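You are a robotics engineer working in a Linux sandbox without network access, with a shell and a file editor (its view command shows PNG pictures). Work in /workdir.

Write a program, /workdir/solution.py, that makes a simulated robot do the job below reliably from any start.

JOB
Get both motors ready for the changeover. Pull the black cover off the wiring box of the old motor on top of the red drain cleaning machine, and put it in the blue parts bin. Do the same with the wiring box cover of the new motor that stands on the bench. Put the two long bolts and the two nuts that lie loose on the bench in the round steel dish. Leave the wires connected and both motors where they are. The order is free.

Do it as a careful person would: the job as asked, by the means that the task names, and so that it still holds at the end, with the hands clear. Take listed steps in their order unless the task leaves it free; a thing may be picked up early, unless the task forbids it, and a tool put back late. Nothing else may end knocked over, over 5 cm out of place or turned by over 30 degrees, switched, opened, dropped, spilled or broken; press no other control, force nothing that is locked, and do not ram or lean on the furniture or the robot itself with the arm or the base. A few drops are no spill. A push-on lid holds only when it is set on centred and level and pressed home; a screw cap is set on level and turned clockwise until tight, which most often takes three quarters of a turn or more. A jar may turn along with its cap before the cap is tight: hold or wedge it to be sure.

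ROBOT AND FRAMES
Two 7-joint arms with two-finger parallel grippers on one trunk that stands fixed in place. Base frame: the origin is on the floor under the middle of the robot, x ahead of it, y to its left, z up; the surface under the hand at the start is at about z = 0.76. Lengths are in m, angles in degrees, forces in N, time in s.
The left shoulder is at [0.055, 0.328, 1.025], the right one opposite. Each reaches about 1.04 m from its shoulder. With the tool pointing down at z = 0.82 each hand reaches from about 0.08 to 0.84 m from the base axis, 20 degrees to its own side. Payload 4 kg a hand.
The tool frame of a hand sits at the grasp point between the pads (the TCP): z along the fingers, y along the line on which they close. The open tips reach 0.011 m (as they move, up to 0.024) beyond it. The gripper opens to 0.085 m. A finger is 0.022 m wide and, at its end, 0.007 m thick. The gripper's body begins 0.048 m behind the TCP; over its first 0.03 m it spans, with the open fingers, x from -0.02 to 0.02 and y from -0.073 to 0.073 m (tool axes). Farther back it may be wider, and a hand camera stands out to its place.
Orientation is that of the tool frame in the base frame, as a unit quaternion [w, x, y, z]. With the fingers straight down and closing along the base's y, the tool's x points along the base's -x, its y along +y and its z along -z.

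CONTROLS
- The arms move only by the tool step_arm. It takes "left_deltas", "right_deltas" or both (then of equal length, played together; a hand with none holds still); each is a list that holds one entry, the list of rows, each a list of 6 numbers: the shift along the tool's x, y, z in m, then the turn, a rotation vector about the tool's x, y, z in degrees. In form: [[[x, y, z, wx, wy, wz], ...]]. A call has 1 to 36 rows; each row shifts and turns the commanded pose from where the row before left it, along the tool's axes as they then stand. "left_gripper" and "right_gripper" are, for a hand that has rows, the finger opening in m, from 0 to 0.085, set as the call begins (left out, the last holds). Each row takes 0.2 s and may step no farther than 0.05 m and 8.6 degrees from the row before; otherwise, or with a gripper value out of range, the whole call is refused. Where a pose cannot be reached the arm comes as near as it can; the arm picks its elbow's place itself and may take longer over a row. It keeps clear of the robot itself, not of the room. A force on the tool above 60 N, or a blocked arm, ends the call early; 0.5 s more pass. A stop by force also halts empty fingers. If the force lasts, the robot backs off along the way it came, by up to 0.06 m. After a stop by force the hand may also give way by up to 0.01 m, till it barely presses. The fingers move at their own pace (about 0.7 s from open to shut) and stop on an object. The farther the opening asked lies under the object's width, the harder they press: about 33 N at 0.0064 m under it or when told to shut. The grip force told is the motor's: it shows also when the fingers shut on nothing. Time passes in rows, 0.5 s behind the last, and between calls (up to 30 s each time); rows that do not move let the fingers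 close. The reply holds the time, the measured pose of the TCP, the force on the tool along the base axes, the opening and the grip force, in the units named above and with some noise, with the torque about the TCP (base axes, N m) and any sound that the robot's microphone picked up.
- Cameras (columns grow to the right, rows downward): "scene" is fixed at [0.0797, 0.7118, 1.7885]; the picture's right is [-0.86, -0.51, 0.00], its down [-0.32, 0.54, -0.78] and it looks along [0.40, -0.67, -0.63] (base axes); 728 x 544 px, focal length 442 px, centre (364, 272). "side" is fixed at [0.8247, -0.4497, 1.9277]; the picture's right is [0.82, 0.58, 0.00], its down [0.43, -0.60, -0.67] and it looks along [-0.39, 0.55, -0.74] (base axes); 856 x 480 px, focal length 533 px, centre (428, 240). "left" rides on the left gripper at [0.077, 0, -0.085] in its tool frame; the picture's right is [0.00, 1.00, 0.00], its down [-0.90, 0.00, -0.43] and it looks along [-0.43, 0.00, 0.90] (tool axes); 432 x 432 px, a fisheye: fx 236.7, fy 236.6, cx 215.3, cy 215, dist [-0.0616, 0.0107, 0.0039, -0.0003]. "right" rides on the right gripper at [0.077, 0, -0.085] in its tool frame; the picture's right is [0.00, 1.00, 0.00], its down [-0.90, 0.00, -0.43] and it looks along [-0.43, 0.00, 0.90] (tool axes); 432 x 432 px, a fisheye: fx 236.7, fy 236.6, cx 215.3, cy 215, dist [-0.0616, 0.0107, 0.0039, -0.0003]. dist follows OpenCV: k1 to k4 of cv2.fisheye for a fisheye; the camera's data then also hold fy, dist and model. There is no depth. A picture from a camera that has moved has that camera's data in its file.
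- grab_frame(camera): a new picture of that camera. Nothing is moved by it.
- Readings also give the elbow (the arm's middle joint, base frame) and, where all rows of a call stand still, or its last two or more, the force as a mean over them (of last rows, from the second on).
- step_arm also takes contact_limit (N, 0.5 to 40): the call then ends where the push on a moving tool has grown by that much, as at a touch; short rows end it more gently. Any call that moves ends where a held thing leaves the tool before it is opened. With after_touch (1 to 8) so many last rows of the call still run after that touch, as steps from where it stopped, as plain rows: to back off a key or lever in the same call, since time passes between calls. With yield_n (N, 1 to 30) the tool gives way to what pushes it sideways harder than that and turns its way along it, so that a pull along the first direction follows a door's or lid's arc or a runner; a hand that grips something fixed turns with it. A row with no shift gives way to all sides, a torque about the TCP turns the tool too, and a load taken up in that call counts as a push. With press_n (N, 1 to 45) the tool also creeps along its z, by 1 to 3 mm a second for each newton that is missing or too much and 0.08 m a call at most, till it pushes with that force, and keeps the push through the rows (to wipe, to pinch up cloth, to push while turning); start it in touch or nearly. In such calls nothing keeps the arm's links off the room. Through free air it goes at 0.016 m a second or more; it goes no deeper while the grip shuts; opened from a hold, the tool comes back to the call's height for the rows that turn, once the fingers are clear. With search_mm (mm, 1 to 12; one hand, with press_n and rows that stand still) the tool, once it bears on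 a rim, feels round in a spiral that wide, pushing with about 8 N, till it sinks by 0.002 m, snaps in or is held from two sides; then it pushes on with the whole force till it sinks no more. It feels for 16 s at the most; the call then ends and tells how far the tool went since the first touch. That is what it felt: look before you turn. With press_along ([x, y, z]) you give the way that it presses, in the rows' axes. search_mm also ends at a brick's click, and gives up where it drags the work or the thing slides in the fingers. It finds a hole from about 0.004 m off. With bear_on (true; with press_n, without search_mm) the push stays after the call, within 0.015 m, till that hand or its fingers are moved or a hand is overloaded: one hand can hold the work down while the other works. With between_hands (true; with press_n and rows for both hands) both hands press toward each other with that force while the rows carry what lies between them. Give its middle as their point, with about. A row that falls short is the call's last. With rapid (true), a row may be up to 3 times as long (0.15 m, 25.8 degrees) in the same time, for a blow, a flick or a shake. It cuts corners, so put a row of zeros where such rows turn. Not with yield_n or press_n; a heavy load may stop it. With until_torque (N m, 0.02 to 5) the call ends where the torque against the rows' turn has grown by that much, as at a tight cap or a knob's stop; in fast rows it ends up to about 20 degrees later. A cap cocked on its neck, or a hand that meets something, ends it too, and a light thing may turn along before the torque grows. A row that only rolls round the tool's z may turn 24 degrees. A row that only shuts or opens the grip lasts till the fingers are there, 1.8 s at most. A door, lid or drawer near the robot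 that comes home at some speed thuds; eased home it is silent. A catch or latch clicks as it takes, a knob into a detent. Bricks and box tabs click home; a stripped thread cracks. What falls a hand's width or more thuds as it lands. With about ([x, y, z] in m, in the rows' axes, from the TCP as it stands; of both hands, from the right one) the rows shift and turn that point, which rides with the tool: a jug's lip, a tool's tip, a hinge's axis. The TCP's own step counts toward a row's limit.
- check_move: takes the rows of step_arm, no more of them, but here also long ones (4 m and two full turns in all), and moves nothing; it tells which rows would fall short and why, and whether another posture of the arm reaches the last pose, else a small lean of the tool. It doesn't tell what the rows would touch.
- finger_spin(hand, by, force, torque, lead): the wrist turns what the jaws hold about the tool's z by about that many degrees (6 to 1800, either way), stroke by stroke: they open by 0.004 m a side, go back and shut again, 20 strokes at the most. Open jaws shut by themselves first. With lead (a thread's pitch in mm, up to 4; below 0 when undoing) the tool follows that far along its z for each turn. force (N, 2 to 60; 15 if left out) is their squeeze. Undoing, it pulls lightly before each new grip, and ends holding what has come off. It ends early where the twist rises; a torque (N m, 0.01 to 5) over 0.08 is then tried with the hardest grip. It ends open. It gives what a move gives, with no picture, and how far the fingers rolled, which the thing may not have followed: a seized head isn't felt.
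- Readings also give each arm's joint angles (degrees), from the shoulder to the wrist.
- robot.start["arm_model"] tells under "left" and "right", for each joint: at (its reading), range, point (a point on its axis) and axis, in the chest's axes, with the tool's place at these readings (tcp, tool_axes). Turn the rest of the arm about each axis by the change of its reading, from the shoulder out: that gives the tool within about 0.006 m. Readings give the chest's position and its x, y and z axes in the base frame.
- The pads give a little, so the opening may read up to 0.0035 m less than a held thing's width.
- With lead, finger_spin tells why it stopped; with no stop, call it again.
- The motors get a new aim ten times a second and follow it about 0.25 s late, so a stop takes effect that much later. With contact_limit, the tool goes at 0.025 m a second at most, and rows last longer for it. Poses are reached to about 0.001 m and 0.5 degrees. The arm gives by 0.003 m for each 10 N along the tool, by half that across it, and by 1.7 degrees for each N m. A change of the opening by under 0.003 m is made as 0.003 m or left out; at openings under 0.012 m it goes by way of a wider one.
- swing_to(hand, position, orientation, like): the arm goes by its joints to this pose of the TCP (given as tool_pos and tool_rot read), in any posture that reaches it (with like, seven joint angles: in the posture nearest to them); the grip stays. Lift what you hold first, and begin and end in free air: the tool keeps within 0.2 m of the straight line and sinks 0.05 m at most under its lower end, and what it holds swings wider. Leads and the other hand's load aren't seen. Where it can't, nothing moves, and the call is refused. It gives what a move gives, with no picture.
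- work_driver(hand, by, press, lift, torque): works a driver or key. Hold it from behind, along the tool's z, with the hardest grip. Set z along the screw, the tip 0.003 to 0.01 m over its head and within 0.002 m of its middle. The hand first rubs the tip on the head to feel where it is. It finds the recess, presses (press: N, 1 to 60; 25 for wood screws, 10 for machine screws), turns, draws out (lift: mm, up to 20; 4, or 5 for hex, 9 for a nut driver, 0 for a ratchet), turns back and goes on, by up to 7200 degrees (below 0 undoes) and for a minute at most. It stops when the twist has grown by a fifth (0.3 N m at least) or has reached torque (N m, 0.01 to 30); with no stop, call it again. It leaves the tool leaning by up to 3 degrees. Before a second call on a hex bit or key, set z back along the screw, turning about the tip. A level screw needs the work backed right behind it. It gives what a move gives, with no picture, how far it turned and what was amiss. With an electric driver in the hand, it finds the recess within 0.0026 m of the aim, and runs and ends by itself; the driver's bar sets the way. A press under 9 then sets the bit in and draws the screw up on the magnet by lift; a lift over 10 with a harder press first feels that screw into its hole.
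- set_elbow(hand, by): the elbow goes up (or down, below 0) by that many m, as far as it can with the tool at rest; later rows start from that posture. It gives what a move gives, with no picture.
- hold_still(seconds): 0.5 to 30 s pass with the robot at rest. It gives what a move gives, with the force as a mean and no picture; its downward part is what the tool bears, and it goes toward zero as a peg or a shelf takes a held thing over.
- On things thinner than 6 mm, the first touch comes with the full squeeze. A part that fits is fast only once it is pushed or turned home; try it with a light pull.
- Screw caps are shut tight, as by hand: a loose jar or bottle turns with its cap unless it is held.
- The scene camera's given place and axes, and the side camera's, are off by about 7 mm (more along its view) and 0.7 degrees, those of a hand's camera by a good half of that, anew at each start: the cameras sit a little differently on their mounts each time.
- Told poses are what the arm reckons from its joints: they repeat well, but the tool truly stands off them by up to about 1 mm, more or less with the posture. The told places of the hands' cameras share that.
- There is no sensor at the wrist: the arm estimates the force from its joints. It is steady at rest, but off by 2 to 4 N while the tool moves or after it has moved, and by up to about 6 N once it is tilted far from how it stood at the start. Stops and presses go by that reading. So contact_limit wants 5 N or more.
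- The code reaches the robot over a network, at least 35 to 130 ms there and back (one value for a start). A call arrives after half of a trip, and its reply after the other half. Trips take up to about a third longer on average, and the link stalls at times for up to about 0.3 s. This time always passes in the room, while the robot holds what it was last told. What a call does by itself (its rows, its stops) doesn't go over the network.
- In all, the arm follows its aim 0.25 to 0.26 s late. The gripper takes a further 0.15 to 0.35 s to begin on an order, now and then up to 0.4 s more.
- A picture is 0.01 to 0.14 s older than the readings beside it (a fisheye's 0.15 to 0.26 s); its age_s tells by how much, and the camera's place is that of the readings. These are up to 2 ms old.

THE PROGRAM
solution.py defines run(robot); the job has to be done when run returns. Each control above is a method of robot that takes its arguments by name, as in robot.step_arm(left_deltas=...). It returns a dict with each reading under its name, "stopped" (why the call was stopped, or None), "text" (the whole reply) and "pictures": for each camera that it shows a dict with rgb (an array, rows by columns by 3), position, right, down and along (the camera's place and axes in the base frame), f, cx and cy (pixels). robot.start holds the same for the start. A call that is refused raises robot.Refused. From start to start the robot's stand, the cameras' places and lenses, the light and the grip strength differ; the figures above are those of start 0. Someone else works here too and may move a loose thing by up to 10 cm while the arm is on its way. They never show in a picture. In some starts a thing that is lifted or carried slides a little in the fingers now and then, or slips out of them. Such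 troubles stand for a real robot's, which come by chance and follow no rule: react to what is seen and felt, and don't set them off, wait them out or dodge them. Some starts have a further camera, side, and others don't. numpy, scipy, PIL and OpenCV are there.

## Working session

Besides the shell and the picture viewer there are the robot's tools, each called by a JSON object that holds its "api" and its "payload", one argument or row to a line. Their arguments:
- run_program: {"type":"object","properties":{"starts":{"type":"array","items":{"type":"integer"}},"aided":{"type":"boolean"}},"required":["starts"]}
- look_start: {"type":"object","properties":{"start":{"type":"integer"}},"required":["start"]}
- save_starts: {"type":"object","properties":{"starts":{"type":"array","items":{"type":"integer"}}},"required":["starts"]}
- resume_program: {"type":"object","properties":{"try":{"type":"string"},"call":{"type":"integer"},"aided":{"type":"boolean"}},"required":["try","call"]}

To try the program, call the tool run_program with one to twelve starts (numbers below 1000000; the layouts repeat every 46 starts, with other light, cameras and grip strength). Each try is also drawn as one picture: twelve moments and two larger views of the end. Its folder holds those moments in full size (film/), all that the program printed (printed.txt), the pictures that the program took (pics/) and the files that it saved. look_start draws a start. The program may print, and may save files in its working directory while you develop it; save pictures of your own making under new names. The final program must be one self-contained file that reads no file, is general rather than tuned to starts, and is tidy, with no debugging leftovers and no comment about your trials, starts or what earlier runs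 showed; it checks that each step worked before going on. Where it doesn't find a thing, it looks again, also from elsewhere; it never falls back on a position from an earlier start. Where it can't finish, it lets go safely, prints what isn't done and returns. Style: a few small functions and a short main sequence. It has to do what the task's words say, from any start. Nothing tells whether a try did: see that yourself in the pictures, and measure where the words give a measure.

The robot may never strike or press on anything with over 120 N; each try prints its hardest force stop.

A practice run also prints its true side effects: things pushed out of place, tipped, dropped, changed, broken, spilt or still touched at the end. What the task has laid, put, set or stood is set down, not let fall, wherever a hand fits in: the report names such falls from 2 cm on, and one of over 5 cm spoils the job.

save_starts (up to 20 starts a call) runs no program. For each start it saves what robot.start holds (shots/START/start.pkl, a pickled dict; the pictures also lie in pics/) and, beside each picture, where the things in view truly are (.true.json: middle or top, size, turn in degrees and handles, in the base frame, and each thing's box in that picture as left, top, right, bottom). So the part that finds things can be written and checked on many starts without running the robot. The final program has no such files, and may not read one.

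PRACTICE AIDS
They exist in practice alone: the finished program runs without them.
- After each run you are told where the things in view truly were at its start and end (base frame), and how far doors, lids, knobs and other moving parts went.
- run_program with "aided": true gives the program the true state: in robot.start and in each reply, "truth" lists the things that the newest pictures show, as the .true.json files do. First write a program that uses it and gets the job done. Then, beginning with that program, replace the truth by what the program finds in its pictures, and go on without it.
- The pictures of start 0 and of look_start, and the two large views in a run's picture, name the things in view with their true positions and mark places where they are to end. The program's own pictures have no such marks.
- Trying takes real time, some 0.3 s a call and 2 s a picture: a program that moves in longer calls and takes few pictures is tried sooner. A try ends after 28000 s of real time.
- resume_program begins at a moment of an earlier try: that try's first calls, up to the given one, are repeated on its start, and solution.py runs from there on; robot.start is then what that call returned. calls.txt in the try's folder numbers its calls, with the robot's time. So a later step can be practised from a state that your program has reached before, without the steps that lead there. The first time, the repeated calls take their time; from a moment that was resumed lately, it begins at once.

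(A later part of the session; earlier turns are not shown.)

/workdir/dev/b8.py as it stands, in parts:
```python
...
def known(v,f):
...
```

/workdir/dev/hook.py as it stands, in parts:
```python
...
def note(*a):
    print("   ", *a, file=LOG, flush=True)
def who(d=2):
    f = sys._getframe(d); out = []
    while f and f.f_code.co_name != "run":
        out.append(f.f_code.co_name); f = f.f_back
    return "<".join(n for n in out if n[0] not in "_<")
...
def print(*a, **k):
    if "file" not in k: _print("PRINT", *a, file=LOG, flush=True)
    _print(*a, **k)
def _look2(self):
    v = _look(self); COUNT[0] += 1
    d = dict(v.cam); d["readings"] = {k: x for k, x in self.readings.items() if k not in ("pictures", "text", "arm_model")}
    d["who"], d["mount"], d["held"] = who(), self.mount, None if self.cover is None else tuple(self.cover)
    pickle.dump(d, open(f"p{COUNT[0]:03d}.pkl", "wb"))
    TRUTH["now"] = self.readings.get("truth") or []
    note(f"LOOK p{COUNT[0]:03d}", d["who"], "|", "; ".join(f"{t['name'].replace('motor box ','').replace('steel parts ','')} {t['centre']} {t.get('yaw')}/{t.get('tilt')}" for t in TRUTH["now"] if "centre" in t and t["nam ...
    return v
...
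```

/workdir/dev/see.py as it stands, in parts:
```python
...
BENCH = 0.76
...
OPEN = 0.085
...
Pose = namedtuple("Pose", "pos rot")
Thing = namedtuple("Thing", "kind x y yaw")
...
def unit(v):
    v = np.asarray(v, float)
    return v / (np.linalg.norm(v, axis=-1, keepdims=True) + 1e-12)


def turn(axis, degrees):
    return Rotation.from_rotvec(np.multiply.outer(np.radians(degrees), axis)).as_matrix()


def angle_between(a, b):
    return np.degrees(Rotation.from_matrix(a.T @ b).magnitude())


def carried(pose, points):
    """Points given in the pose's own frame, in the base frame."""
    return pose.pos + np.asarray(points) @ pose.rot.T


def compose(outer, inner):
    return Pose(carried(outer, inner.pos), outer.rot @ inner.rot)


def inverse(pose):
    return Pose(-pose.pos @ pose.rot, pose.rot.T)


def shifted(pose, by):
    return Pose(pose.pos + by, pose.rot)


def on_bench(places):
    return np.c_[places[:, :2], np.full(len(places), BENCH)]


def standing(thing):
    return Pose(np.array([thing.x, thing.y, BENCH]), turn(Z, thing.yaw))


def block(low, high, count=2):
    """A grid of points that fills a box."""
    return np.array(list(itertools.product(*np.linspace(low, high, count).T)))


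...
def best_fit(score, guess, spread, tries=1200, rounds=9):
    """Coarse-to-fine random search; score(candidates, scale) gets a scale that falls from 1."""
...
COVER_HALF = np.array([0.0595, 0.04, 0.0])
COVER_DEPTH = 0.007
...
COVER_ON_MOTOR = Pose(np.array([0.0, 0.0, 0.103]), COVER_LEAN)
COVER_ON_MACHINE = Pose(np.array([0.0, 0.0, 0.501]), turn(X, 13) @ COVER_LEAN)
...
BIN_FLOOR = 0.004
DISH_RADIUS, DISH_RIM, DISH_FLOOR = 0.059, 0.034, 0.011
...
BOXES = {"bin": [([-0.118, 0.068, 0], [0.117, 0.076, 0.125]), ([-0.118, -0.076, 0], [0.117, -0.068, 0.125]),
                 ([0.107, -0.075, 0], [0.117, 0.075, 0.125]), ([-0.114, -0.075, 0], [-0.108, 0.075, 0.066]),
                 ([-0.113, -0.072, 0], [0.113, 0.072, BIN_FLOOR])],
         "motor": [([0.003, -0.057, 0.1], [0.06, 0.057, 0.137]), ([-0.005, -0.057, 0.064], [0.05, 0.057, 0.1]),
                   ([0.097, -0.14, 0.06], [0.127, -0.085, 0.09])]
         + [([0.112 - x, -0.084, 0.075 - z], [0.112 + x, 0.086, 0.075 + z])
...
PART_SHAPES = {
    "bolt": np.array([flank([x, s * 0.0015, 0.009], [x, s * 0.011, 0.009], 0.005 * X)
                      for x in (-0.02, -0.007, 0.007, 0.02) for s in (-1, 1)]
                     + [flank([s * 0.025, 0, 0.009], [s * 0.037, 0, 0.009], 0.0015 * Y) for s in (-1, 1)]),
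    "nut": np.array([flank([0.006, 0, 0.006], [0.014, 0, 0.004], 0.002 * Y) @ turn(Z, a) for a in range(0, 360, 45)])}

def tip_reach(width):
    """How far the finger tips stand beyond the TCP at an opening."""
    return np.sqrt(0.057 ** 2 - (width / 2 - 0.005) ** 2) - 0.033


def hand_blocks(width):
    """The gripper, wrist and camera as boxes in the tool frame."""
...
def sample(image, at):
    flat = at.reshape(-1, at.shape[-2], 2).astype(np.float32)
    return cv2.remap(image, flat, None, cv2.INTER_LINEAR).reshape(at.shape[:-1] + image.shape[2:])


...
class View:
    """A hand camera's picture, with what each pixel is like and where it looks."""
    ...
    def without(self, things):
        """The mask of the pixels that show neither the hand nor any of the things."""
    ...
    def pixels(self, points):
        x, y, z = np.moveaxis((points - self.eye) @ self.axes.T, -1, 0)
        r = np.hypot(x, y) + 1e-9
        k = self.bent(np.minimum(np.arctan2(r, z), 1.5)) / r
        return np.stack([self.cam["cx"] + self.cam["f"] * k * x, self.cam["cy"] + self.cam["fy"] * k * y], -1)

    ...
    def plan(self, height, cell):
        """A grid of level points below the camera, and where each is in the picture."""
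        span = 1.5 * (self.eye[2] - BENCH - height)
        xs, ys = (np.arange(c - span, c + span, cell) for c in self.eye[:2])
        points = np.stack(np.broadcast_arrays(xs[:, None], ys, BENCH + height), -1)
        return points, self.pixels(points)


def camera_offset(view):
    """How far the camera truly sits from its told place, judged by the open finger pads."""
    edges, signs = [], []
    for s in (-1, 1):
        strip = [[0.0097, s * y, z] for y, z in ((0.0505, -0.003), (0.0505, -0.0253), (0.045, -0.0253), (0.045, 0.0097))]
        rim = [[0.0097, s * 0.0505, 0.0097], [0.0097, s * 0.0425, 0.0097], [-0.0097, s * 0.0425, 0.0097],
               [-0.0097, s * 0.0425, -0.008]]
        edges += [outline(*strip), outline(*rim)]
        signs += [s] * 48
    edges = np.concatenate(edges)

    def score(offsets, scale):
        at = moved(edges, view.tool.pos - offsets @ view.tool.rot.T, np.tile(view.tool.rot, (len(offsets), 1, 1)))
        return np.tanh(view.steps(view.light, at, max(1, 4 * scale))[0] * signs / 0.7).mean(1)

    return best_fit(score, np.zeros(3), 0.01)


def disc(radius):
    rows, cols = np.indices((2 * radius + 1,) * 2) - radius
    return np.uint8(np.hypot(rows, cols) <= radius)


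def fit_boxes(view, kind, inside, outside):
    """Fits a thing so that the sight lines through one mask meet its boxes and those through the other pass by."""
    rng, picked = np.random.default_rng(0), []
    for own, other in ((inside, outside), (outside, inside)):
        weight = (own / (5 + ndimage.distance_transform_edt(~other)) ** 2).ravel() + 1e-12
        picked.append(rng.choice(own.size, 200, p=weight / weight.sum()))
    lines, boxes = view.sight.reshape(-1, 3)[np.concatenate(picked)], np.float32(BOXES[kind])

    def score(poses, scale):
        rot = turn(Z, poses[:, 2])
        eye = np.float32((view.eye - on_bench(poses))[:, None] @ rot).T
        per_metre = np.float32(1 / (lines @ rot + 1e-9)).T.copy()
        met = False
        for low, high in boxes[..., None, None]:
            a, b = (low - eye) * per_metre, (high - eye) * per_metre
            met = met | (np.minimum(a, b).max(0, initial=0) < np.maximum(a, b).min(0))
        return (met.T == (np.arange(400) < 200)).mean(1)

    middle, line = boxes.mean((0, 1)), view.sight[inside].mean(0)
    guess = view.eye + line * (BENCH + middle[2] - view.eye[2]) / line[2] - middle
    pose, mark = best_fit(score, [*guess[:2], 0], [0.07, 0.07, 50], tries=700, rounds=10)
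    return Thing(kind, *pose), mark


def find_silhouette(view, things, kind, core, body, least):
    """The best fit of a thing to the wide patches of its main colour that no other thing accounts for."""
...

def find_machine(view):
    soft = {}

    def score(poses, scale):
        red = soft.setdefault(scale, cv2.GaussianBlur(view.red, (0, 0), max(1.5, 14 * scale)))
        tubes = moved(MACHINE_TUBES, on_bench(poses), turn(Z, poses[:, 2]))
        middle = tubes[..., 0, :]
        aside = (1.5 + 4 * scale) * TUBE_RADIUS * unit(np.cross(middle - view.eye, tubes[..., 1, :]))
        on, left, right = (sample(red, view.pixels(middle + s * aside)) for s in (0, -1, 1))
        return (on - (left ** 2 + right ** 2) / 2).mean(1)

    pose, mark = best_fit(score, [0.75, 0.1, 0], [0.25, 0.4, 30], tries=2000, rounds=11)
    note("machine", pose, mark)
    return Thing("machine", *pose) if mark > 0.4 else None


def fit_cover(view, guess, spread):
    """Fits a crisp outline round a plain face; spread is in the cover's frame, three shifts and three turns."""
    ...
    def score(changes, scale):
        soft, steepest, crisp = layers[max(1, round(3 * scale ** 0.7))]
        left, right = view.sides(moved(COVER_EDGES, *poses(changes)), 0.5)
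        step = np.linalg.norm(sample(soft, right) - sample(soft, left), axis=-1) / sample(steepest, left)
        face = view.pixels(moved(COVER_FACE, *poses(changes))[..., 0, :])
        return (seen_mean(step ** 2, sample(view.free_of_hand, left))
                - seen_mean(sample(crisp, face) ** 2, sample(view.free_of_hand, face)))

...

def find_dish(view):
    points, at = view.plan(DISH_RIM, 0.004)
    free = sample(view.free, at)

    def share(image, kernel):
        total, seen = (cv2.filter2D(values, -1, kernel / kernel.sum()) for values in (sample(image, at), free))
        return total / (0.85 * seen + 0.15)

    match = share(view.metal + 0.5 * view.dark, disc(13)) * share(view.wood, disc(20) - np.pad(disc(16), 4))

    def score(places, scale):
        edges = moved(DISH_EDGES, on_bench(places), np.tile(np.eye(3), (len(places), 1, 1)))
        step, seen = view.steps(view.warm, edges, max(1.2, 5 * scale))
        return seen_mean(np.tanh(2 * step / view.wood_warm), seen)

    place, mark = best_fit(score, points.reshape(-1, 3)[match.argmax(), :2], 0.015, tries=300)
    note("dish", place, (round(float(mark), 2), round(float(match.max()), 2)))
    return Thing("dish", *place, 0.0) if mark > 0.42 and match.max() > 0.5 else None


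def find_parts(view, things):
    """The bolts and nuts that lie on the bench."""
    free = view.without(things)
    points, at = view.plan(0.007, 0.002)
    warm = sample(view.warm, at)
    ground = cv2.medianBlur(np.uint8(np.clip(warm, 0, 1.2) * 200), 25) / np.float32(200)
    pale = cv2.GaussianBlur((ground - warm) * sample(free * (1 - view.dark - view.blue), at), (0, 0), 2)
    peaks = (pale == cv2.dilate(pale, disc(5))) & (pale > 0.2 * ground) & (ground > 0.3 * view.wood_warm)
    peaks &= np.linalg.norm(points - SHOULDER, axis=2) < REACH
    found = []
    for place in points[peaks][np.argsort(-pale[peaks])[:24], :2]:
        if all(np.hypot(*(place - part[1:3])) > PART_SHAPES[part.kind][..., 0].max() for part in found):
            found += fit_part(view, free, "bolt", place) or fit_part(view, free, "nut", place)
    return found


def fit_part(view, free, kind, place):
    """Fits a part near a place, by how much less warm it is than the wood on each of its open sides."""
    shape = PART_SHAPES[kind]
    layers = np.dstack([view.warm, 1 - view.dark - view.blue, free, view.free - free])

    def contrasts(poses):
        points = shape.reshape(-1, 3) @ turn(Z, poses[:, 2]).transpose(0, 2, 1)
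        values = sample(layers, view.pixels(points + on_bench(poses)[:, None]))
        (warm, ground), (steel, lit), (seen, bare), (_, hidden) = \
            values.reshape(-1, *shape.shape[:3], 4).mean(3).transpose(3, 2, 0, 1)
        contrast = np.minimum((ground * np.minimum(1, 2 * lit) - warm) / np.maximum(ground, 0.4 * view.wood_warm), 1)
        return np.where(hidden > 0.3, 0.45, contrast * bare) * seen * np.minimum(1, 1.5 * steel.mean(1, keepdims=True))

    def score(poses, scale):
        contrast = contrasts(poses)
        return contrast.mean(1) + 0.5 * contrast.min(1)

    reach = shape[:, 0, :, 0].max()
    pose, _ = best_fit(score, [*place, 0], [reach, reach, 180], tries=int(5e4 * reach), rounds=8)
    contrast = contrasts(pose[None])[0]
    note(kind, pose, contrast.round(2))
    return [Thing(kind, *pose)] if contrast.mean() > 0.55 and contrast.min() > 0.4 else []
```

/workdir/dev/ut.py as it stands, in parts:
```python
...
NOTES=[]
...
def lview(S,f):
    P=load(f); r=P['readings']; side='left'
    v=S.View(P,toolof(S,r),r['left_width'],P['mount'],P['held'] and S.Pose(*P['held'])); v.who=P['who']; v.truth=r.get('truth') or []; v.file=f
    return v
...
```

```bash
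cd /workdir && cp dev/act.py dev/act_old.py && python3 - <<'E'
s=open('dev/see.py').read()
s=s.replace("/ sample(steepest, left)\n","/ (sample(steepest, left) + 1e-6)\n")
s=s.replace("[0.07, 0.07, 50], tries=700","[0.06, 0.06, 90], tries=900")
s=s.replace("    return best_fit(score, np.zeros(3), 0.01)\n","    return best_fit(score, np.zeros(3), 0.01)[0]\n")
s=s.replace('''def find_machine(view):''','''def find_cover(view, things):
    return find_silhouette(view, things, "cover", view.dark, view.dark + view.metal, 0.85)


def find_machine(view, things):''')
s=s.replace("def find_dish(view):","def find_dish(view, things):")
s=s.replace('''        if all(np.hypot(*(place - part[1:3])) > PART_SHAPES[part.kind][..., 0].max() for part in found):
''','''        if room(on_bench(place[None]), found) > 0.004:
''')
s=s.replace('''def tip_reach(width):''','''def room(points, things):
    """The least room between any of the points and any of the things, taken as solid down to the bench."""
    gaps = [1.0]
    for thing in things:
        local = carried(inverse(standing(thing)), points)
        gaps += [np.maximum([*low[:2], -1] - local, local - high).max(1).min()
                 for low, high in BOXES[thing.kind] if high[2] > BIN_FLOOR]
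    return min(gaps)


def tip_reach(width):''')
open('dev/see.py','w').write(s)
E
cat > dev/act.py <<'E'


FINDERS = {"machine": find_machine, "bin": find_bin, "dish": find_dish, "motor": find_motor, "cover": find_cover}


# ---------------------------------------------------------------- moving

CLEAR = 0.26  # the height over the bench at which the hand passes over all but the machine
HOVER = 0.06  # the height over a pose from which the hand goes straight down to it


class Trouble(Exception):
    """A step that did not work out."""


def aim(pos, along, camera_side):
    """The tool pose with the fingers along one direction and the camera toward another."""
    z = unit(along)
    x = unit(camera_side - z * (z @ camera_side))
    return Pose(np.array(pos, float), np.column_stack([x, np.cross(z, x), z]))


def downward(pos, heading, lean=0):
    """Fingers down, camera toward the heading; a lean tips the wrist away from the camera's side."""
    side = turn(Z, heading) @ X
    return aim(pos, side * np.tan(np.radians(lean)) - Z, side)


def at_height(pose, height):
    return Pose(np.array([*pose.pos[:2], BENCH + height]), pose.rot)


def resting(pose, points, height):
    """The pose raised or lowered so that the lowest of the points that ride with it is at a height."""
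    return shifted(pose, (BENCH + height - carried(pose, points)[:, 2].min()) * Z)


def way(start, goals, wrist, step, swing):
    """Poses in small steps through the goals, rolling the way that the last joint has room for."""
    poses = [start]
    for goal in goals:
        pos, rot = poses[-1]
        change = Rotation.from_matrix(rot.T @ goal.rot).as_quat()
        roll = np.degrees(2 * np.arctan2(change[2], change[3]))
        roll = min(roll + np.array([-720, -360, 0, 360, 720]), key=lambda r: abs(r) / 4 + abs(wrist + r))
        lean = Rotation.from_matrix(rot.T @ goal.rot @ turn(Z, -roll)).as_rotvec(degrees=True)
        count = int(max(np.linalg.norm(goal.pos - pos) / step, np.hypot(roll, np.linalg.norm(lean)) / swing)) + 1
        poses += [Pose(pos + t * (goal.pos - pos), rot @ turn(lean, t) @ turn(Z, t * roll))
                  for t in np.arange(1, count + 1) / count]
        wrist += roll
    return poses


def rows_of(poses):
    changes = (compose(inverse(a), b) for a, b in zip(poses, poses[1:]))
    return [[*pos.tolist(), *Rotation.from_matrix(rot).as_rotvec(degrees=True).tolist()] for pos, rot in changes]


def filled(*boxes):
    """Points that fill boxes closely enough to find a thin wall in them."""
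    grids = ([np.linspace(a, b, int((b - a) / 0.009) + 2) for a, b in zip(*box)] for box in boxes)
    return np.concatenate([np.stack(np.meshgrid(*axes), -1).reshape(-1, 3) for axes in grids])


class Hand:
    """One arm with its gripper and camera; every move is checked."""

    def __init__(self, robot, side):
        self.robot, self.side, self.readings = robot, side, dict(robot.start)
        self.asked, self.cover, self.offsets = OPEN, None, []

    def call(self, control, **arguments):
        try:
            self.readings.update(control(**arguments))
        except self.robot.Refused as refusal:
            raise Trouble(f"refused: {refusal}") from None
        return self.readings["stopped"]

    def read(self, name):
        return self.readings[f"{self.side}_{name}"]

    @property
    def pose(self):
        w, x, y, z = self.read("tool_rot")
        return Pose(np.array(self.read("tool_pos")), Rotation.from_quat([x, y, z, w]).as_matrix())

    @property
    def holding(self):
        return self.read("width") > self.asked + 0.004

    def points(self, width):
        """Points that fill the hand and the cover that it holds."""
        held = [] if self.cover is None else [carried(self.cover, filled((-COVER_HALF - COVER_DEPTH * Z, COVER_HALF)))]
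        return np.concatenate([filled(*hand_blocks(width)), *held])

    def way(self, goals, step=0.04, swing=8):
        return way(self.pose, goals, self.read("joint angles")[6], step, swing)

    def reaches(self, *goals):
        rows = rows_of(self.way(goals, 0.2, 45))
        return "every row is in reach" in self.robot.check_move(**{f"{self.side}_deltas": [rows]})["text"]

    def play(self, rows, **options):
        for first in range(0, len(rows), 36):
            if self.call(self.robot.step_arm, **{f"{self.side}_deltas": [rows[first:first + 36]]}, **options):
                break
        return self.readings["stopped"]

    def go(self, *goals, step=0.04, within=0.006):
        stopped = self.play(rows_of(self.way(goals, step)))
        miss = np.linalg.norm(self.pose.pos - goals[-1].pos)
        if stopped or miss > within or angle_between(self.pose.rot, goals[-1].rot) > 500 * within:
            raise Trouble(stopped or "a move fell short")

    def feel(self, goal, force=6):
        """Goes slowly till something holds it up; tells how far it is from the goal."""
        self.play(rows_of(self.way([goal], 0.005)), contact_limit=force)
        return np.linalg.norm(self.pose.pos - goal.pos)

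    def grip(self, width):
        self.asked = width
        self.play([[0] * 6] * 4, **{f"{self.side}_gripper": width})

    def release(self):
        self.grip(min(OPEN, self.read("width") + 0.008))
        self.cover = None

    def look(self):
        self.call(self.robot.hold_still, seconds=0.5)
        self.call(self.robot.grab_frame, camera=self.side)
        seen = self.readings["pictures"][self.side], self.pose, self.read("width")
        if len(self.offsets) < 7 and self.asked == OPEN and self.pose.pos[2] > BENCH + CLEAR:
            self.offsets.append(camera_offset(View(*seen, np.zeros(3))))
        return View(*seen, np.median(self.offsets, 0), self.cover)

    def swing(self, goal, like):
        x, y, z, w = Rotation.from_matrix(goal.rot).as_quat().tolist()
        self.call(self.robot.swing_to, hand=self.side, position=goal.pos.tolist(), orientation=[w, x, y, z], like=like)


PARKED = downward([0.33, -0.55, 1.15], 180)
HOME = downward([0.37, 0.3, 1.13], 0)
ACROSS = [70, 12, 70, 90, -10, 90, -10]  # joint angles at home from which the left arm reaches far to the right


def rise(hand):
    if hand.pose.pos[2] < BENCH + CLEAR - 0.01:
        hand.go(at_height(hand.pose, CLEAR), within=0.03)


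def travel(hand, goal):
    rise(hand)
    hand.go(at_height(goal, max(CLEAR, goal.pos[2] - BENCH)), goal)


def go_home(hand):
    rise(hand)
    hand.go(HOME, within=0.1)
    hand.swing(HOME, ACROSS)


def hover(hand, goal, obstacles):
    """Goes to just over a pose, keeping as low as the things on the way allow."""
    points, over = hand.points(hand.read("width")), goal.pos[2] - BENCH + HOVER
    for height in np.arange(over, CLEAR, 0.04):
        route = [at_height(hand.pose, height), at_height(goal, height)]
        level = way(route[0], route[1:], hand.read("joint angles")[6], 0.03, 15)
        if hand.pose.pos[2] < BENCH + height + 0.05 and min(room(carried(at, points), obstacles) for at in level) > 0.012:
            return hand.go(*route, at_height(goal, over))
    return travel(hand, at_height(goal, over))


def best_pose(hand, options, width, obstacles, wanted_room):
    """Of the poses that are in reach and clear, the best for room, uprightness and ease of the wrist."""
    points = hand.points(width)

    def cost(pose):
        cramped = max(0, wanted_room - room(carried(pose, points), obstacles))
        ease = pose.rot[0, 0] / 2 - pose.rot[1, 0] / 4 - angle_between(hand.pose.rot, pose.rot) / 400
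        return 150 * cramped + 4 * np.hypot(*pose.rot[:2, 2]) - ease

    solid = [thing for thing in obstacles if thing.kind in FINDERS]
    for pose in sorted((pose for pose in options if room(carried(pose, points), solid) > 0), key=cost)[:12]:
        if hand.reaches(at_height(pose, hand.pose.pos[2] - BENCH), shifted(pose, HOVER * Z), pose):
            return pose
    raise Trouble("the hand cannot get there")


def tried(name, step, *arguments):
    """What a step gives, or True; None if it did not work out."""
    try:
        return step(*arguments) or True
    except Trouble as trouble:
        print(f"{name}: {trouble}")
        return None


def let_go(hand, things):
    """Ends with the hand open and raised; what it still holds is first set down on a clear spot."""
    if hand.holding:
        rise(hand)
        spots = [downward([x, y, BENCH + 0.02], -90) for x in (0.38, 0.44, 0.5) for y in np.arange(-0.15, 0.2, 0.05)]
        spot = best_pose(hand, spots, hand.read("width"), things.values(), 0.06)
        hover(hand, spot, things.values())
        hand.feel(at_height(spot, 0))
        hand.release()
    hand.cover = None
    rise(hand)
    hand.grip(OPEN)


def deliver(hand, things, name, put, *arguments):
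    """Keeps at putting the held thing in its place for as long as it is held; tells whether it got there."""
    done = any(hand.holding and tried(name, put, hand, things, *arguments) for _ in range(4))
    tried(name, let_go, hand, things)
    return done


# ---------------------------------------------------------------- looking round

BENCH_LOOKOUTS = [downward([x, y, 1.05], -90, 25) for x in (0.42, 0.34) for y in (0.1, 0.3, -0.18)]
MACHINE_LOOKOUTS = [aim(pos, along, Y) for pos, along in (([0.43, 0.2, 1.17], [1, 0.2, -0.7]),
                                                          ([0.44, 0.27, 1.27], [1, 0, -0.5]),
                                                          ([0.42, 0.08, 1.2], [1, 0.1, -0.7]))]


def apart(a, b):
    return np.hypot(a.x - b.x, a.y - b.y)


def spot(view, things, kind):
    """Notes where a thing is, if the view shows it."""
    thing = FINDERS[kind](view, things.values())
    if thing:
        things[kind] = thing
    return thing


def search(hand, things, kind):
    """Looks for a thing from one lookout after the other, the most promising first."""
    lookouts = MACHINE_LOOKOUTS if kind == "machine" else BENCH_LOOKOUTS
    if kind in things and kind != "machine":
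        lookouts = sorted(lookouts, key=lambda at: np.linalg.norm(carried(at, 0.1 * X)[:2] - things[kind][1:3]))
    for lookout in lookouts:
        travel(hand, lookout)
        if spot(hand.look(), things, kind):
            return things[kind]
    raise Trouble(f"no {kind} is to be seen")


def look_round(hand, things):
    search(hand, things, "machine")
    go_home(hand)
    for kind in ("bin", "dish", "motor"):
        search(hand, things, kind)


# ---------------------------------------------------------------- bolts and nuts

PART_OPEN = 0.036
PART_WIDTH = {"bolt": (0.005, 0.021), "nut": (0.006, 0.021)}
DISH_SPOTS = {"nut": [(0.028, 0), (-0.028, 0)], "bolt": [(0, 0.022), (0, -0.022)]}
FINGER_TIPS = filled(*hand_blocks(0.01)[:2])
HEADINGS = range(-135, 91, 45)


def loose_parts(hand, things, failures):
    """The parts in sight from the first lookout that shows any, leaving out those that failed three times."""
    for lookout in BENCH_LOOKOUTS:
        travel(hand, lookout)
        view = hand.look()
        for kind in ("bin", "dish", "motor"):
            spot(view, things, kind)
        parts = [(sum(apart(part, failed) < 0.015 for failed in failures), part.kind == "bolt", part)
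                 for part in find_parts(view, things.values())]
        if parts and min(parts)[0] < 3:
            return [part for *_, part in sorted(parts)]
    return []


def grasp_for(hand, part, obstacles):
    headings = (part.yaw, part.yaw + 180) if part.kind == "bolt" else HEADINGS
    options = [downward([part.x, part.y, BENCH + 0.005], heading, lean)
               for heading in headings for lean in (0, 15, -15, 30, -30)]
    options = [resting(shifted(pose, -0.018 * pose.rot[:, 2]), FINGER_TIPS, 0.0015) for pose in options]
    return best_pose(hand, options, PART_OPEN, obstacles, 0.025)


def pick_part(hand, things, part, others):
    """Grips a part after checking from close by where it lies now; tells what it is and where it lay."""
    for _ in range(4):
        hover(hand, grasp_for(hand, part, [*things.values(), *others]), things.values())
        seen = sorted(find_parts(hand.look(), things.values()), key=lambda found: apart(found, part))
        if not seen:
            raise Trouble("it is no longer there")
        before, part = part, seen[0]
        others = [other for other in others + seen if apart(other, part) > 0.015]
        if apart(before, part) < 0.012:
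            break
    hand.grip(PART_OPEN)
    grasp = grasp_for(hand, part, [*things.values(), *others])
    hover(hand, grasp, things.values())
    hand.go(shifted(grasp, 0.02 * Z))
    if hand.feel(grasp) > 0.003:
        raise Trouble("the fingers met something over it")
    hand.grip(0)
    least, most = PART_WIDTH[part.kind]
    if not least < hand.read("width") < most:
        hand.release()
        raise Trouble("the fingers missed it")
    return part.kind, (np.array([part.x, part.y, BENCH + 0.005]) - hand.pose.pos) @ hand.pose.rot * [1, 0, 1]


def put_part(hand, things, middle, place):
    """Sets the held part, whose middle is given in the tool frame, down on a spot in the dish."""
    lean = np.degrees(np.arcsin(hand.pose.rot[2, 0]))
    for _ in range(4):
        dish = things["dish"]
        options = [resting(downward([dish.x, dish.y, 0], heading, lean), FINGER_TIPS, DISH_FLOOR) for heading in HEADINGS]
        over = best_pose(hand, options, 0.03, [thing for thing in things.values() if thing != dish], 0.05)
        level = np.column_stack([unit(np.cross(over.rot[:, 1], -Z)), over.rot[:, 1]])
        hover(hand, shifted(over, level @ [-0.025, 0]), things.values())
        if apart(spot(hand.look(), things, "dish") or search(hand, things, "dish"), dish) < 0.012:
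            break
    place = [*things["dish"][1:3], 0] + level @ place - over.rot @ middle
    goal = resting(Pose(place, over.rot), FINGER_TIPS, DISH_FLOOR - 0.008)
    hover(hand, goal, things.values())
    if not 0.003 < hand.feel(goal) < 0.029 or not hand.holding:
        raise Trouble("the dish's floor was not felt")
    hand.release()
    hand.go(shifted(goal, HOVER * Z))


def stow_parts(hand, things, counts):
    """Takes loose parts to the dish till none is to be seen, and counts those that got there."""
    failures = []
    while len(failures) < 12 and (parts := loose_parts(hand, things, failures)):
        kind, middle = tried(parts[0].kind, pick_part, hand, things, parts[0], parts[1:]) or (parts[0].kind, None)
        if deliver(hand, things, kind, put_part, middle, DISH_SPOTS[kind][counts[kind] % 2]):
            counts[kind] += 1
        else:
            failures.append(parts[0])


# ---------------------------------------------------------------- covers

COVER_GRIP = 0.07
COVER_TIPS = filled(*hand_blocks(0.08)[:2])
Mount = namedtuple("Mount", "holder cover end slants entry")
MOUNTS = {"old": Mount("machine", COVER_ON_MACHINE, 1, (12, 20, 5, 28), [-0.1, 0, 0.02]),
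          "new": Mount("motor", COVER_ON_MOTOR, -1, (25, 32, 38, 44, 50), [0, 0.04, 0.15])}


def cover_grasp(cover, end, slant):
    """The pads on the cover's long sides near one end, the fingers slanting toward that end."""
    along, out = end * cover.rot[:, 0], cover.rot[:, 2]
    grasp = aim(cover.pos + (0.032 + slant / 4000) * along + 0.0045 * out, along * np.tan(np.radians(slant)) - out, along)
    return max(grasp, resting(grasp, COVER_TIPS, 0.0005), key=lambda pose: pose.pos[2])


def facing(grasp, cover):
    """The pose short of a grasp from which the whole cover is in view."""
    along = unit(np.cross(cover.rot[:, 2], grasp.rot[:, 1]))
    return shifted(grasp, -0.05 * (grasp.rot[:, 2] + along))


def take_cover(hand, cover, grasp, spread):
    """Fits the cover from close by, grips it and draws it straight off; backs off in any case."""
    held = compose(inverse(grasp), cover)
    try:
        for scale in (1, 0.3):
            hand.go(facing(grasp, cover))
            cover, mark = fit_cover(hand.look(), cover, np.multiply(spread, scale))
            grasp = compose(cover, inverse(held))
        if mark < 0.25:
            raise Trouble("no cover is to be seen there")
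        grasp = max(grasp, resting(grasp, COVER_TIPS, 0.0005), key=lambda pose: pose.pos[2])
        for aside in (0, 0.0025, -0.0025):
            hand.go(shifted(grasp, grasp.rot @ [0, aside, -0.028]))
            if hand.feel(shifted(grasp, aside * grasp.rot[:, 1])) < 0.003:
                break
        else:
            raise Trouble("a finger met the cover")
        hand.grip(COVER_GRIP)
        hand.cover = compose(inverse(hand.pose), cover)
        if not hand.holding or hand.feel(shifted(hand.pose, 0.014 * cover.rot[:, 2]), 20) > 0.004:
            hand.cover = None
            hand.grip(OPEN)
            raise Trouble("the cover did not come off")
    finally:
        hand.go(shifted(hand.pose, 0.012 * cover.rot[:, 2]), facing(grasp, cover), step=0.02, within=0.02)


def pull_cover(hand, things, mount):
    cover = compose(standing(search(hand, things, mount.holder)), mount.cover)
    for slant in mount.slants:
        grasp = cover_grasp(cover, mount.end, slant)
        entry = shifted(facing(grasp, cover), mount.entry)
        if hand.reaches(entry, facing(grasp, cover), grasp):
            break
    else:
        raise Trouble("the cover is out of reach")
    hand.go(entry)
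    try:
        take_cover(hand, cover, grasp, [0.02, 0.02, 0.02, 1, 2, 1])
    finally:
        hand.go(entry, step=0.02, within=0.02)


def pick_cover(hand, things):
    """Picks up a cover that lies on the bench."""
    lying = search(hand, things, "cover")
    del things["cover"]
    cover = shifted(standing(lying), COVER_DEPTH * Z)
    options = [cover_grasp(cover, end, slant) for end in (1, -1) for slant in (12, 25, 38)]
    grasp = best_pose(hand, options, OPEN, things.values(), 0.025)
    travel(hand, facing(grasp, cover))
    take_cover(hand, cover, grasp, [0.012, 0.012, 0.005, 5, 5, 6])


def cover_place(hand, bin_):
    """The pose that lays the held cover as flat on the bin's floor as the walls allow."""
    points = hand.points(OPEN)
    heading = max(bin_.yaw + 90, bin_.yaw - 90, key=lambda h: turn(Z, h)[:, 0] @ hand.pose.rot[:, 0])
    options = []
    for lean in range(-10, 50, 3):
        pose = resting(downward([bin_.x, bin_.y, BENCH], heading, lean), points, BIN_FLOOR)
        pose = shifted(pose, (pose.pos - carried(pose, hand.cover.pos)) * [1, 1, 0])
        options += [shifted(pose, aside * turn(Z, heading)[:, 0]) for aside in np.arange(-0.02, 0.021, 0.002)]
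    best = min(options, key=lambda pose: carried(pose, hand.cover.pos)[2]
               + 5 * max(0, 0.007 - room(carried(pose, points), [bin_])))
    note("place", carried(best, hand.cover.pos)[2] - BENCH, room(carried(best, points), [bin_]), np.degrees(np.arcsin(best.rot[2, 0])))
    return best


def put_cover(hand, things):
    """Lays the held cover in the bin and checks that it is there."""
    heading = np.copysign(90, hand.pose.rot[1, 0])
    for _ in range(4):
        before = things["bin"]
        lookout = downward([before.x, before.y - heading / 1000, BENCH + 0.22], heading, 20)
        travel(hand, lookout)
        view = hand.look()
        fit_cover(view, compose(hand.pose, hand.cover), [0.02, 0.002, 0.005, 1, 10, 1])
        if apart(spot(view, things, "bin") or search(hand, things, "bin"), before) < 0.012:
            break
    goal = cover_place(hand, things["bin"])
    hand.go(at_height(goal, 0.2), shifted(goal, 0.135 * Z))
    if hand.feel(goal) > 0.019 or not hand.holding:
        raise Trouble("the cover did not get to the bin's floor")
    face = carried(compose(hand.pose, hand.cover), block(-COVER_HALF / 2, COVER_HALF / 2, 4))
    hand.release()
    hand.go(at_height(goal, 0.2), lookout)
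    view, before = hand.look(), things["bin"]
    if apart(spot(view, things, "bin") or before, before) > 0.03 or sample(view.blue, view.pixels(face)).mean() > 0.4:
        raise Trouble("the cover is not to be seen in the bin")


def stow_cover(hand, things, name):
    """Gets a cover into the bin, from its box or else from where it fell; tells whether that worked."""
    for _ in range(4):
        tried(name, go_home, hand)
        if not tried(name, pull_cover, hand, things, MOUNTS[name]) and not hand.holding:
            tried(name, let_go, hand, things)
            tried(name, go_home, hand)
            tried(name, pick_cover, hand, things)
        if deliver(hand, things, name, put_cover):
            return True
    return False


def run(robot):
    tried("right arm", Hand(robot, "right").go, PARKED)
    hand, things, counts, covers = Hand(robot, "left"), {}, {"bolt": 0, "nut": 0}, []
    if tried("looking round", look_round, hand, things):
        any(tried("parts", stow_parts, hand, things, counts) or not tried("parts", go_home, hand) for _ in range(3))
        covers = [name for name in MOUNTS if stow_cover(hand, things, name)]
    tried("left arm", go_home, hand)
    undone = [f"{2 - count} {kind}(s)" for kind, count in counts.items() if count < 2]
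    undone += [f"the {name} motor's cover" for name in MOUNTS if name not in covers]
    print("Not put away: " + ", ".join(undone) if undone else "All is put away.")
E
python3 - <<'E'
s=open('/workdir/dev/hook.py').read()
s=s.replace("who(), self.mount,","who(), np.median(self.offsets, 0),")
open('/workdir/dev/hook.py','w').write(s)
E
cat > dev/mk.sh <<'E'
cd /workdir; cat dev/see.py dev/act.py dev/hook.py "$@" > solution.py && python3 -c "import solution" && rm -rf log.txt __pycache__
E
sh dev/mk.sh; python3 dev/b8.py 01 motor | cut -c1-250; python3 dev/b9.py 01 | cut -c1-200
```

```text
motor 23 mean [ 1.307  0.029 -0.289  0.874  0.164] std [2.789 2.239 1.536 0.035 0.01 ] min [-4.175 -7.244 -2.921  0.805  0.141] max [6.002 3.543 2.79  0.927 0.179]
  miss []
nut far 40 mean [1.06 0.63 0.   0.84 0.79 0.33] std [1.15 1.64 0.   0.12 0.16 0.16] min [-1.89 -2.99  0.    0.59  0.47  0.08] max [3.67 4.57 0.   1.   1.   0.82]
nut near 15 mean [ 0.06 -0.6   0.    0.94  0.84  0.16] std [0.72 1.2  0.   0.07 0.19 0.06] min [-1.6  -2.31  0.    0.8   0.45  0.06] max [1.04 2.11 0.   1.   1.   0.29]
bolt far 58 mean [0.36 0.36 0.97 0.86 0.78 0.27] std [1.82 1.15 1.11 0.09 0.13 0.16] min [-3.26 -2.02 -1.23  0.67  0.45  0.07] max [5.08 2.58 4.06 1.   0.99 0.82]
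bolt near 27 mean [-2.12  0.1   2.4   0.96  0.93  0.18] std [2.56 0.86 1.93 0.07 0.15 0.1 ] min [-7.62 -1.67 -1.5   0.72  0.45  0.09] max [2.36 1.61 6.33 1.   1.   0.41]
MISS 1
   start2/p015 nut [0.58  0.04  0.764] []
FALSE 4
   start1/p009 nut [ 0.461  0.14  21.273] 0.16 [array([0.42, 0.43, 0.6 , 0.7 , 0.42, 0.49, 0.83, 0.64], dtype=float32)]
   start2/p009 bolt [ 0.43   0.071 91.463] 0.08 [array([0.95, 0.92, 0.97, 0.99, 1.  , 1.  , 0.96, 0.96, 0.94, 0.92], dtype=float32)]
   start6/p010 nut [  0.377   0.13  -61.672] 0.21 [array([1.  , 0.42, 0.41, 0.42, 0.44, 1.  , 0.6 , 0.46], dtype=float32)]
   start6/p010 nut [   0.38     0.104 -186.754] 0.19 [array([0.44, 0.78, 1.  , 0.44, 0.45, 0.56, 1.  , 0.6 ], dtype=float32)]
```

```bash
cd /workdir && cat > dev/c8.py <<'E'
from b8 import *
f='runs/011_start2/p015.pkl'; v=lview(S,f); K=known(v,f)
print([ (t['name'],t['centre']) for t in v.truth if t['name'] in('nut','bolt')])
print(S.find_parts(v,K.values())); print(len(NOTES))
for n in NOTES:
    if n[1][0]>0.3: print(n)
E
python3 dev/c8.py
```

```text
[('bolt', [0.43, 0.07, 0.769]), ('bolt', [0.533, 0.065, 0.767]), ('nut', [0.58, 0.04, 0.764]), ('nut', [0.44, -0.043, 0.775])]
[Thing(kind='bolt', x=np.float64(0.533440895185724), y=np.float64(0.06555634110076303), yaw=np.float64(203.2499608604555)), Thing(kind='bolt', x=np.float64(0.4305254963411767), y=np.float64(0.06909706121184123), yaw=np.float64(90.49684359743142))]
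2
('bolt', array([  0.533,   0.066, 203.25 ]), array([0.94, 0.92, 0.97, 0.93, 0.89, 0.89, 0.89, 0.96, 0.9 , 0.91], dtype=float32))
('bolt', array([ 0.431,  0.069, 90.497]), array([0.89, 0.84, 1.  , 1.  , 1.  , 1.  , 0.94, 0.92, 0.77, 0.77], dtype=float32))
```

```bash
cd /workdir && cat >> dev/c8.py <<'E'
view=v; free=view.without(K.values()); sample=S.sample
points, at = view.plan(0.007, 0.002)
warm = sample(view.warm, at)
ground = cv2.medianBlur(np.uint8(np.clip(warm, 0, 1.2) * 200), 25) / np.float32(200)
pale = cv2.GaussianBlur((ground - warm) * sample(free * (1 - view.dark - view.blue), at), (0, 0), 2)
i,j=np.unravel_index(np.linalg.norm(points[...,:2]-[0.58,0.04],axis=2).argmin(),pale.shape)
print(pale[i-3:i+4,j-3:j+4],ground[i,j],view.wood_warm,sample(free,at)[i,j],points[i,j], S.room(S.on_bench(points[i,j][None]),S.find_parts(v,K.values())))
E
python3 dev/c8.py | tail -8
```

```text
('bolt', array([ 0.431,  0.069, 90.497]), array([0.89, 0.84, 1.  , 1.  , 1.  , 1.  , 0.94, 0.92, 0.77, 0.77], dtype=float32))
[[0.175 0.214 0.246 0.268 0.277 0.27  0.246]
 [0.209 0.25  0.282 0.302 0.31  0.303 0.278]
 [0.23  0.27  0.3   0.319 0.325 0.317 0.291]
 [0.235 0.275 0.303 0.319 0.323 0.313 0.286]
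 [0.225 0.263 0.289 0.304 0.305 0.292 0.263]
 [0.201 0.236 0.26  0.272 0.27  0.254 0.223]
 [0.164 0.195 0.216 0.226 0.221 0.203 0.172]] 0.4 0.4330225 1.0 [0.581 0.04  0.767] 0.031943853035325605
```

```bash
cd /workdir && cat >> dev/c8.py <<'E'
peaks = (pale == cv2.dilate(pale, S.disc(5))) & (pale > 0.2 * ground) & (ground > 0.3 * view.wood_warm)
print(peaks.sum(), np.c_[points[peaks],pale[peaks],ground[peaks]][np.argsort(-pale[peaks])][:12]); print(np.isnan(pale).sum(), peaks[i-3:i+4,j-3:j+4].sum(), pale.dtype)
E
python3 dev/c8.py | tail -14; sed -n '/^def find_parts/,/^def fit_part/p' dev/see.py
```

```text
('bolt', array([ 0.431,  0.069, 90.497]), array([0.89, 0.84, 1.  , 1.  , 1.  , 1.  , 0.94, 0.92, 0.77, 0.77], dtype=float32))
[[0.175 0.214 0.246 0.268 0.277 0.27  0.246]
 [0.209 0.25  0.282 0.302 0.31  0.303 0.278]
 [0.23  0.27  0.3   0.319 0.325 0.317 0.291]
 [0.235 0.275 0.303 0.319 0.323 0.313 0.286]
 [0.225 0.263 0.289 0.304 0.305 0.292 0.263]
 [0.201 0.236 0.26  0.272 0.27  0.254 0.223]
 [0.164 0.195 0.216 0.226 0.221 0.203 0.172]] 0.4 0.4330225 1.0 [0.581 0.04  0.767] 0.031943853035325605
5 [[0.579 0.042 0.767 0.325 0.395]
 [0.551 0.072 0.767 0.311 0.39 ]
 [0.431 0.084 0.767 0.31  0.395]
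 [0.431 0.06  0.767 0.307 0.4  ]
 [0.517 0.056 0.767 0.297 0.41 ]]
0 1 float32
def find_parts(view, things):
    """The bolts and nuts that lie on the bench."""
    free = view.without(things)
    points, at = view.plan(0.007, 0.002)
    warm = sample(view.warm, at)
    ground = cv2.medianBlur(np.uint8(np.clip(warm, 0, 1.2) * 200), 25) / np.float32(200)
    pale = cv2.GaussianBlur((ground - warm) * sample(free * (1 - view.dark - view.blue), at), (0, 0), 2)
    peaks = (pale == cv2.dilate(pale, disc(5))) & (pale > 0.2 * ground) & (ground > 0.3 * view.wood_warm)
    peaks &= np.linalg.norm(points - SHOULDER, axis=2) < REACH
    found = []
    for place in points[peaks][np.argsort(-pale[peaks])[:24], :2]:
        if room(on_bench(place[None]), found) > 0.004:
            found += fit_part(view, free, "bolt", place) or fit_part(view, free, "nut", place)
    return found


def fit_part(view, free, kind, place):
```

```bash
cd /workdir && python3 - <<'E'
s=open('dev/see.py').read()
s=s.replace('''    return [Thing(kind, *pose)] if contrast.mean() > 0.55 and contrast.min() > 0.4 else []''','''    there = room(on_bench(place[None]), [Thing(kind, *pose)]) < 0.004
    return [Thing(kind, *pose)] if there and contrast.mean() > 0.55 and contrast.min() > 0.4 else []''')
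open('dev/see.py','w').write(s)
E
python3 dev/b9.py 01 | cut -c1-200; sh dev/mk.sh
```

```text
nut far 41 mean [1.02 0.61 0.   0.84 0.79 0.32] std [1.17 1.63 0.   0.12 0.15 0.15] min [-1.89 -2.99  0.    0.59  0.47  0.08] max [3.67 4.57 0.   1.   1.   0.76]
nut near 15 mean [ 0.06 -0.6   0.    0.94  0.84  0.16] std [0.72 1.2  0.   0.07 0.19 0.06] min [-1.6  -2.31  0.    0.8   0.45  0.06] max [1.04 2.11 0.   1.   1.   0.29]
bolt far 58 mean [0.36 0.36 0.98 0.86 0.78 0.27] std [1.82 1.15 1.11 0.09 0.13 0.15] min [-3.26 -2.02 -1.23  0.67  0.45  0.08] max [5.08 2.58 4.06 1.   0.99 0.76]
bolt near 27 mean [-2.12  0.1   2.4   0.96  0.93  0.18] std [2.56 0.86 1.93 0.07 0.15 0.1 ] min [-7.62 -1.67 -1.5   0.72  0.45  0.08] max [2.36 1.61 6.33 1.   1.   0.4 ]
MISS 0
FALSE 3
   start1/p009 nut [ 0.461  0.14  21.273] 0.16 [array([0.42, 0.43, 0.6 , 0.7 , 0.42, 0.49, 0.83, 0.64], dtype=float32)]
   start6/p010 nut [  0.377   0.13  -61.672] 0.21 [array([1.  , 0.42, 0.41, 0.42, 0.44, 1.  , 0.6 , 0.46], dtype=float32)]
   start6/p010 nut [   0.38     0.104 -186.754] 0.19 [array([0.44, 0.78, 1.  , 0.44, 0.45, 0.56, 1.  , 0.6 ], dtype=float32)]
```

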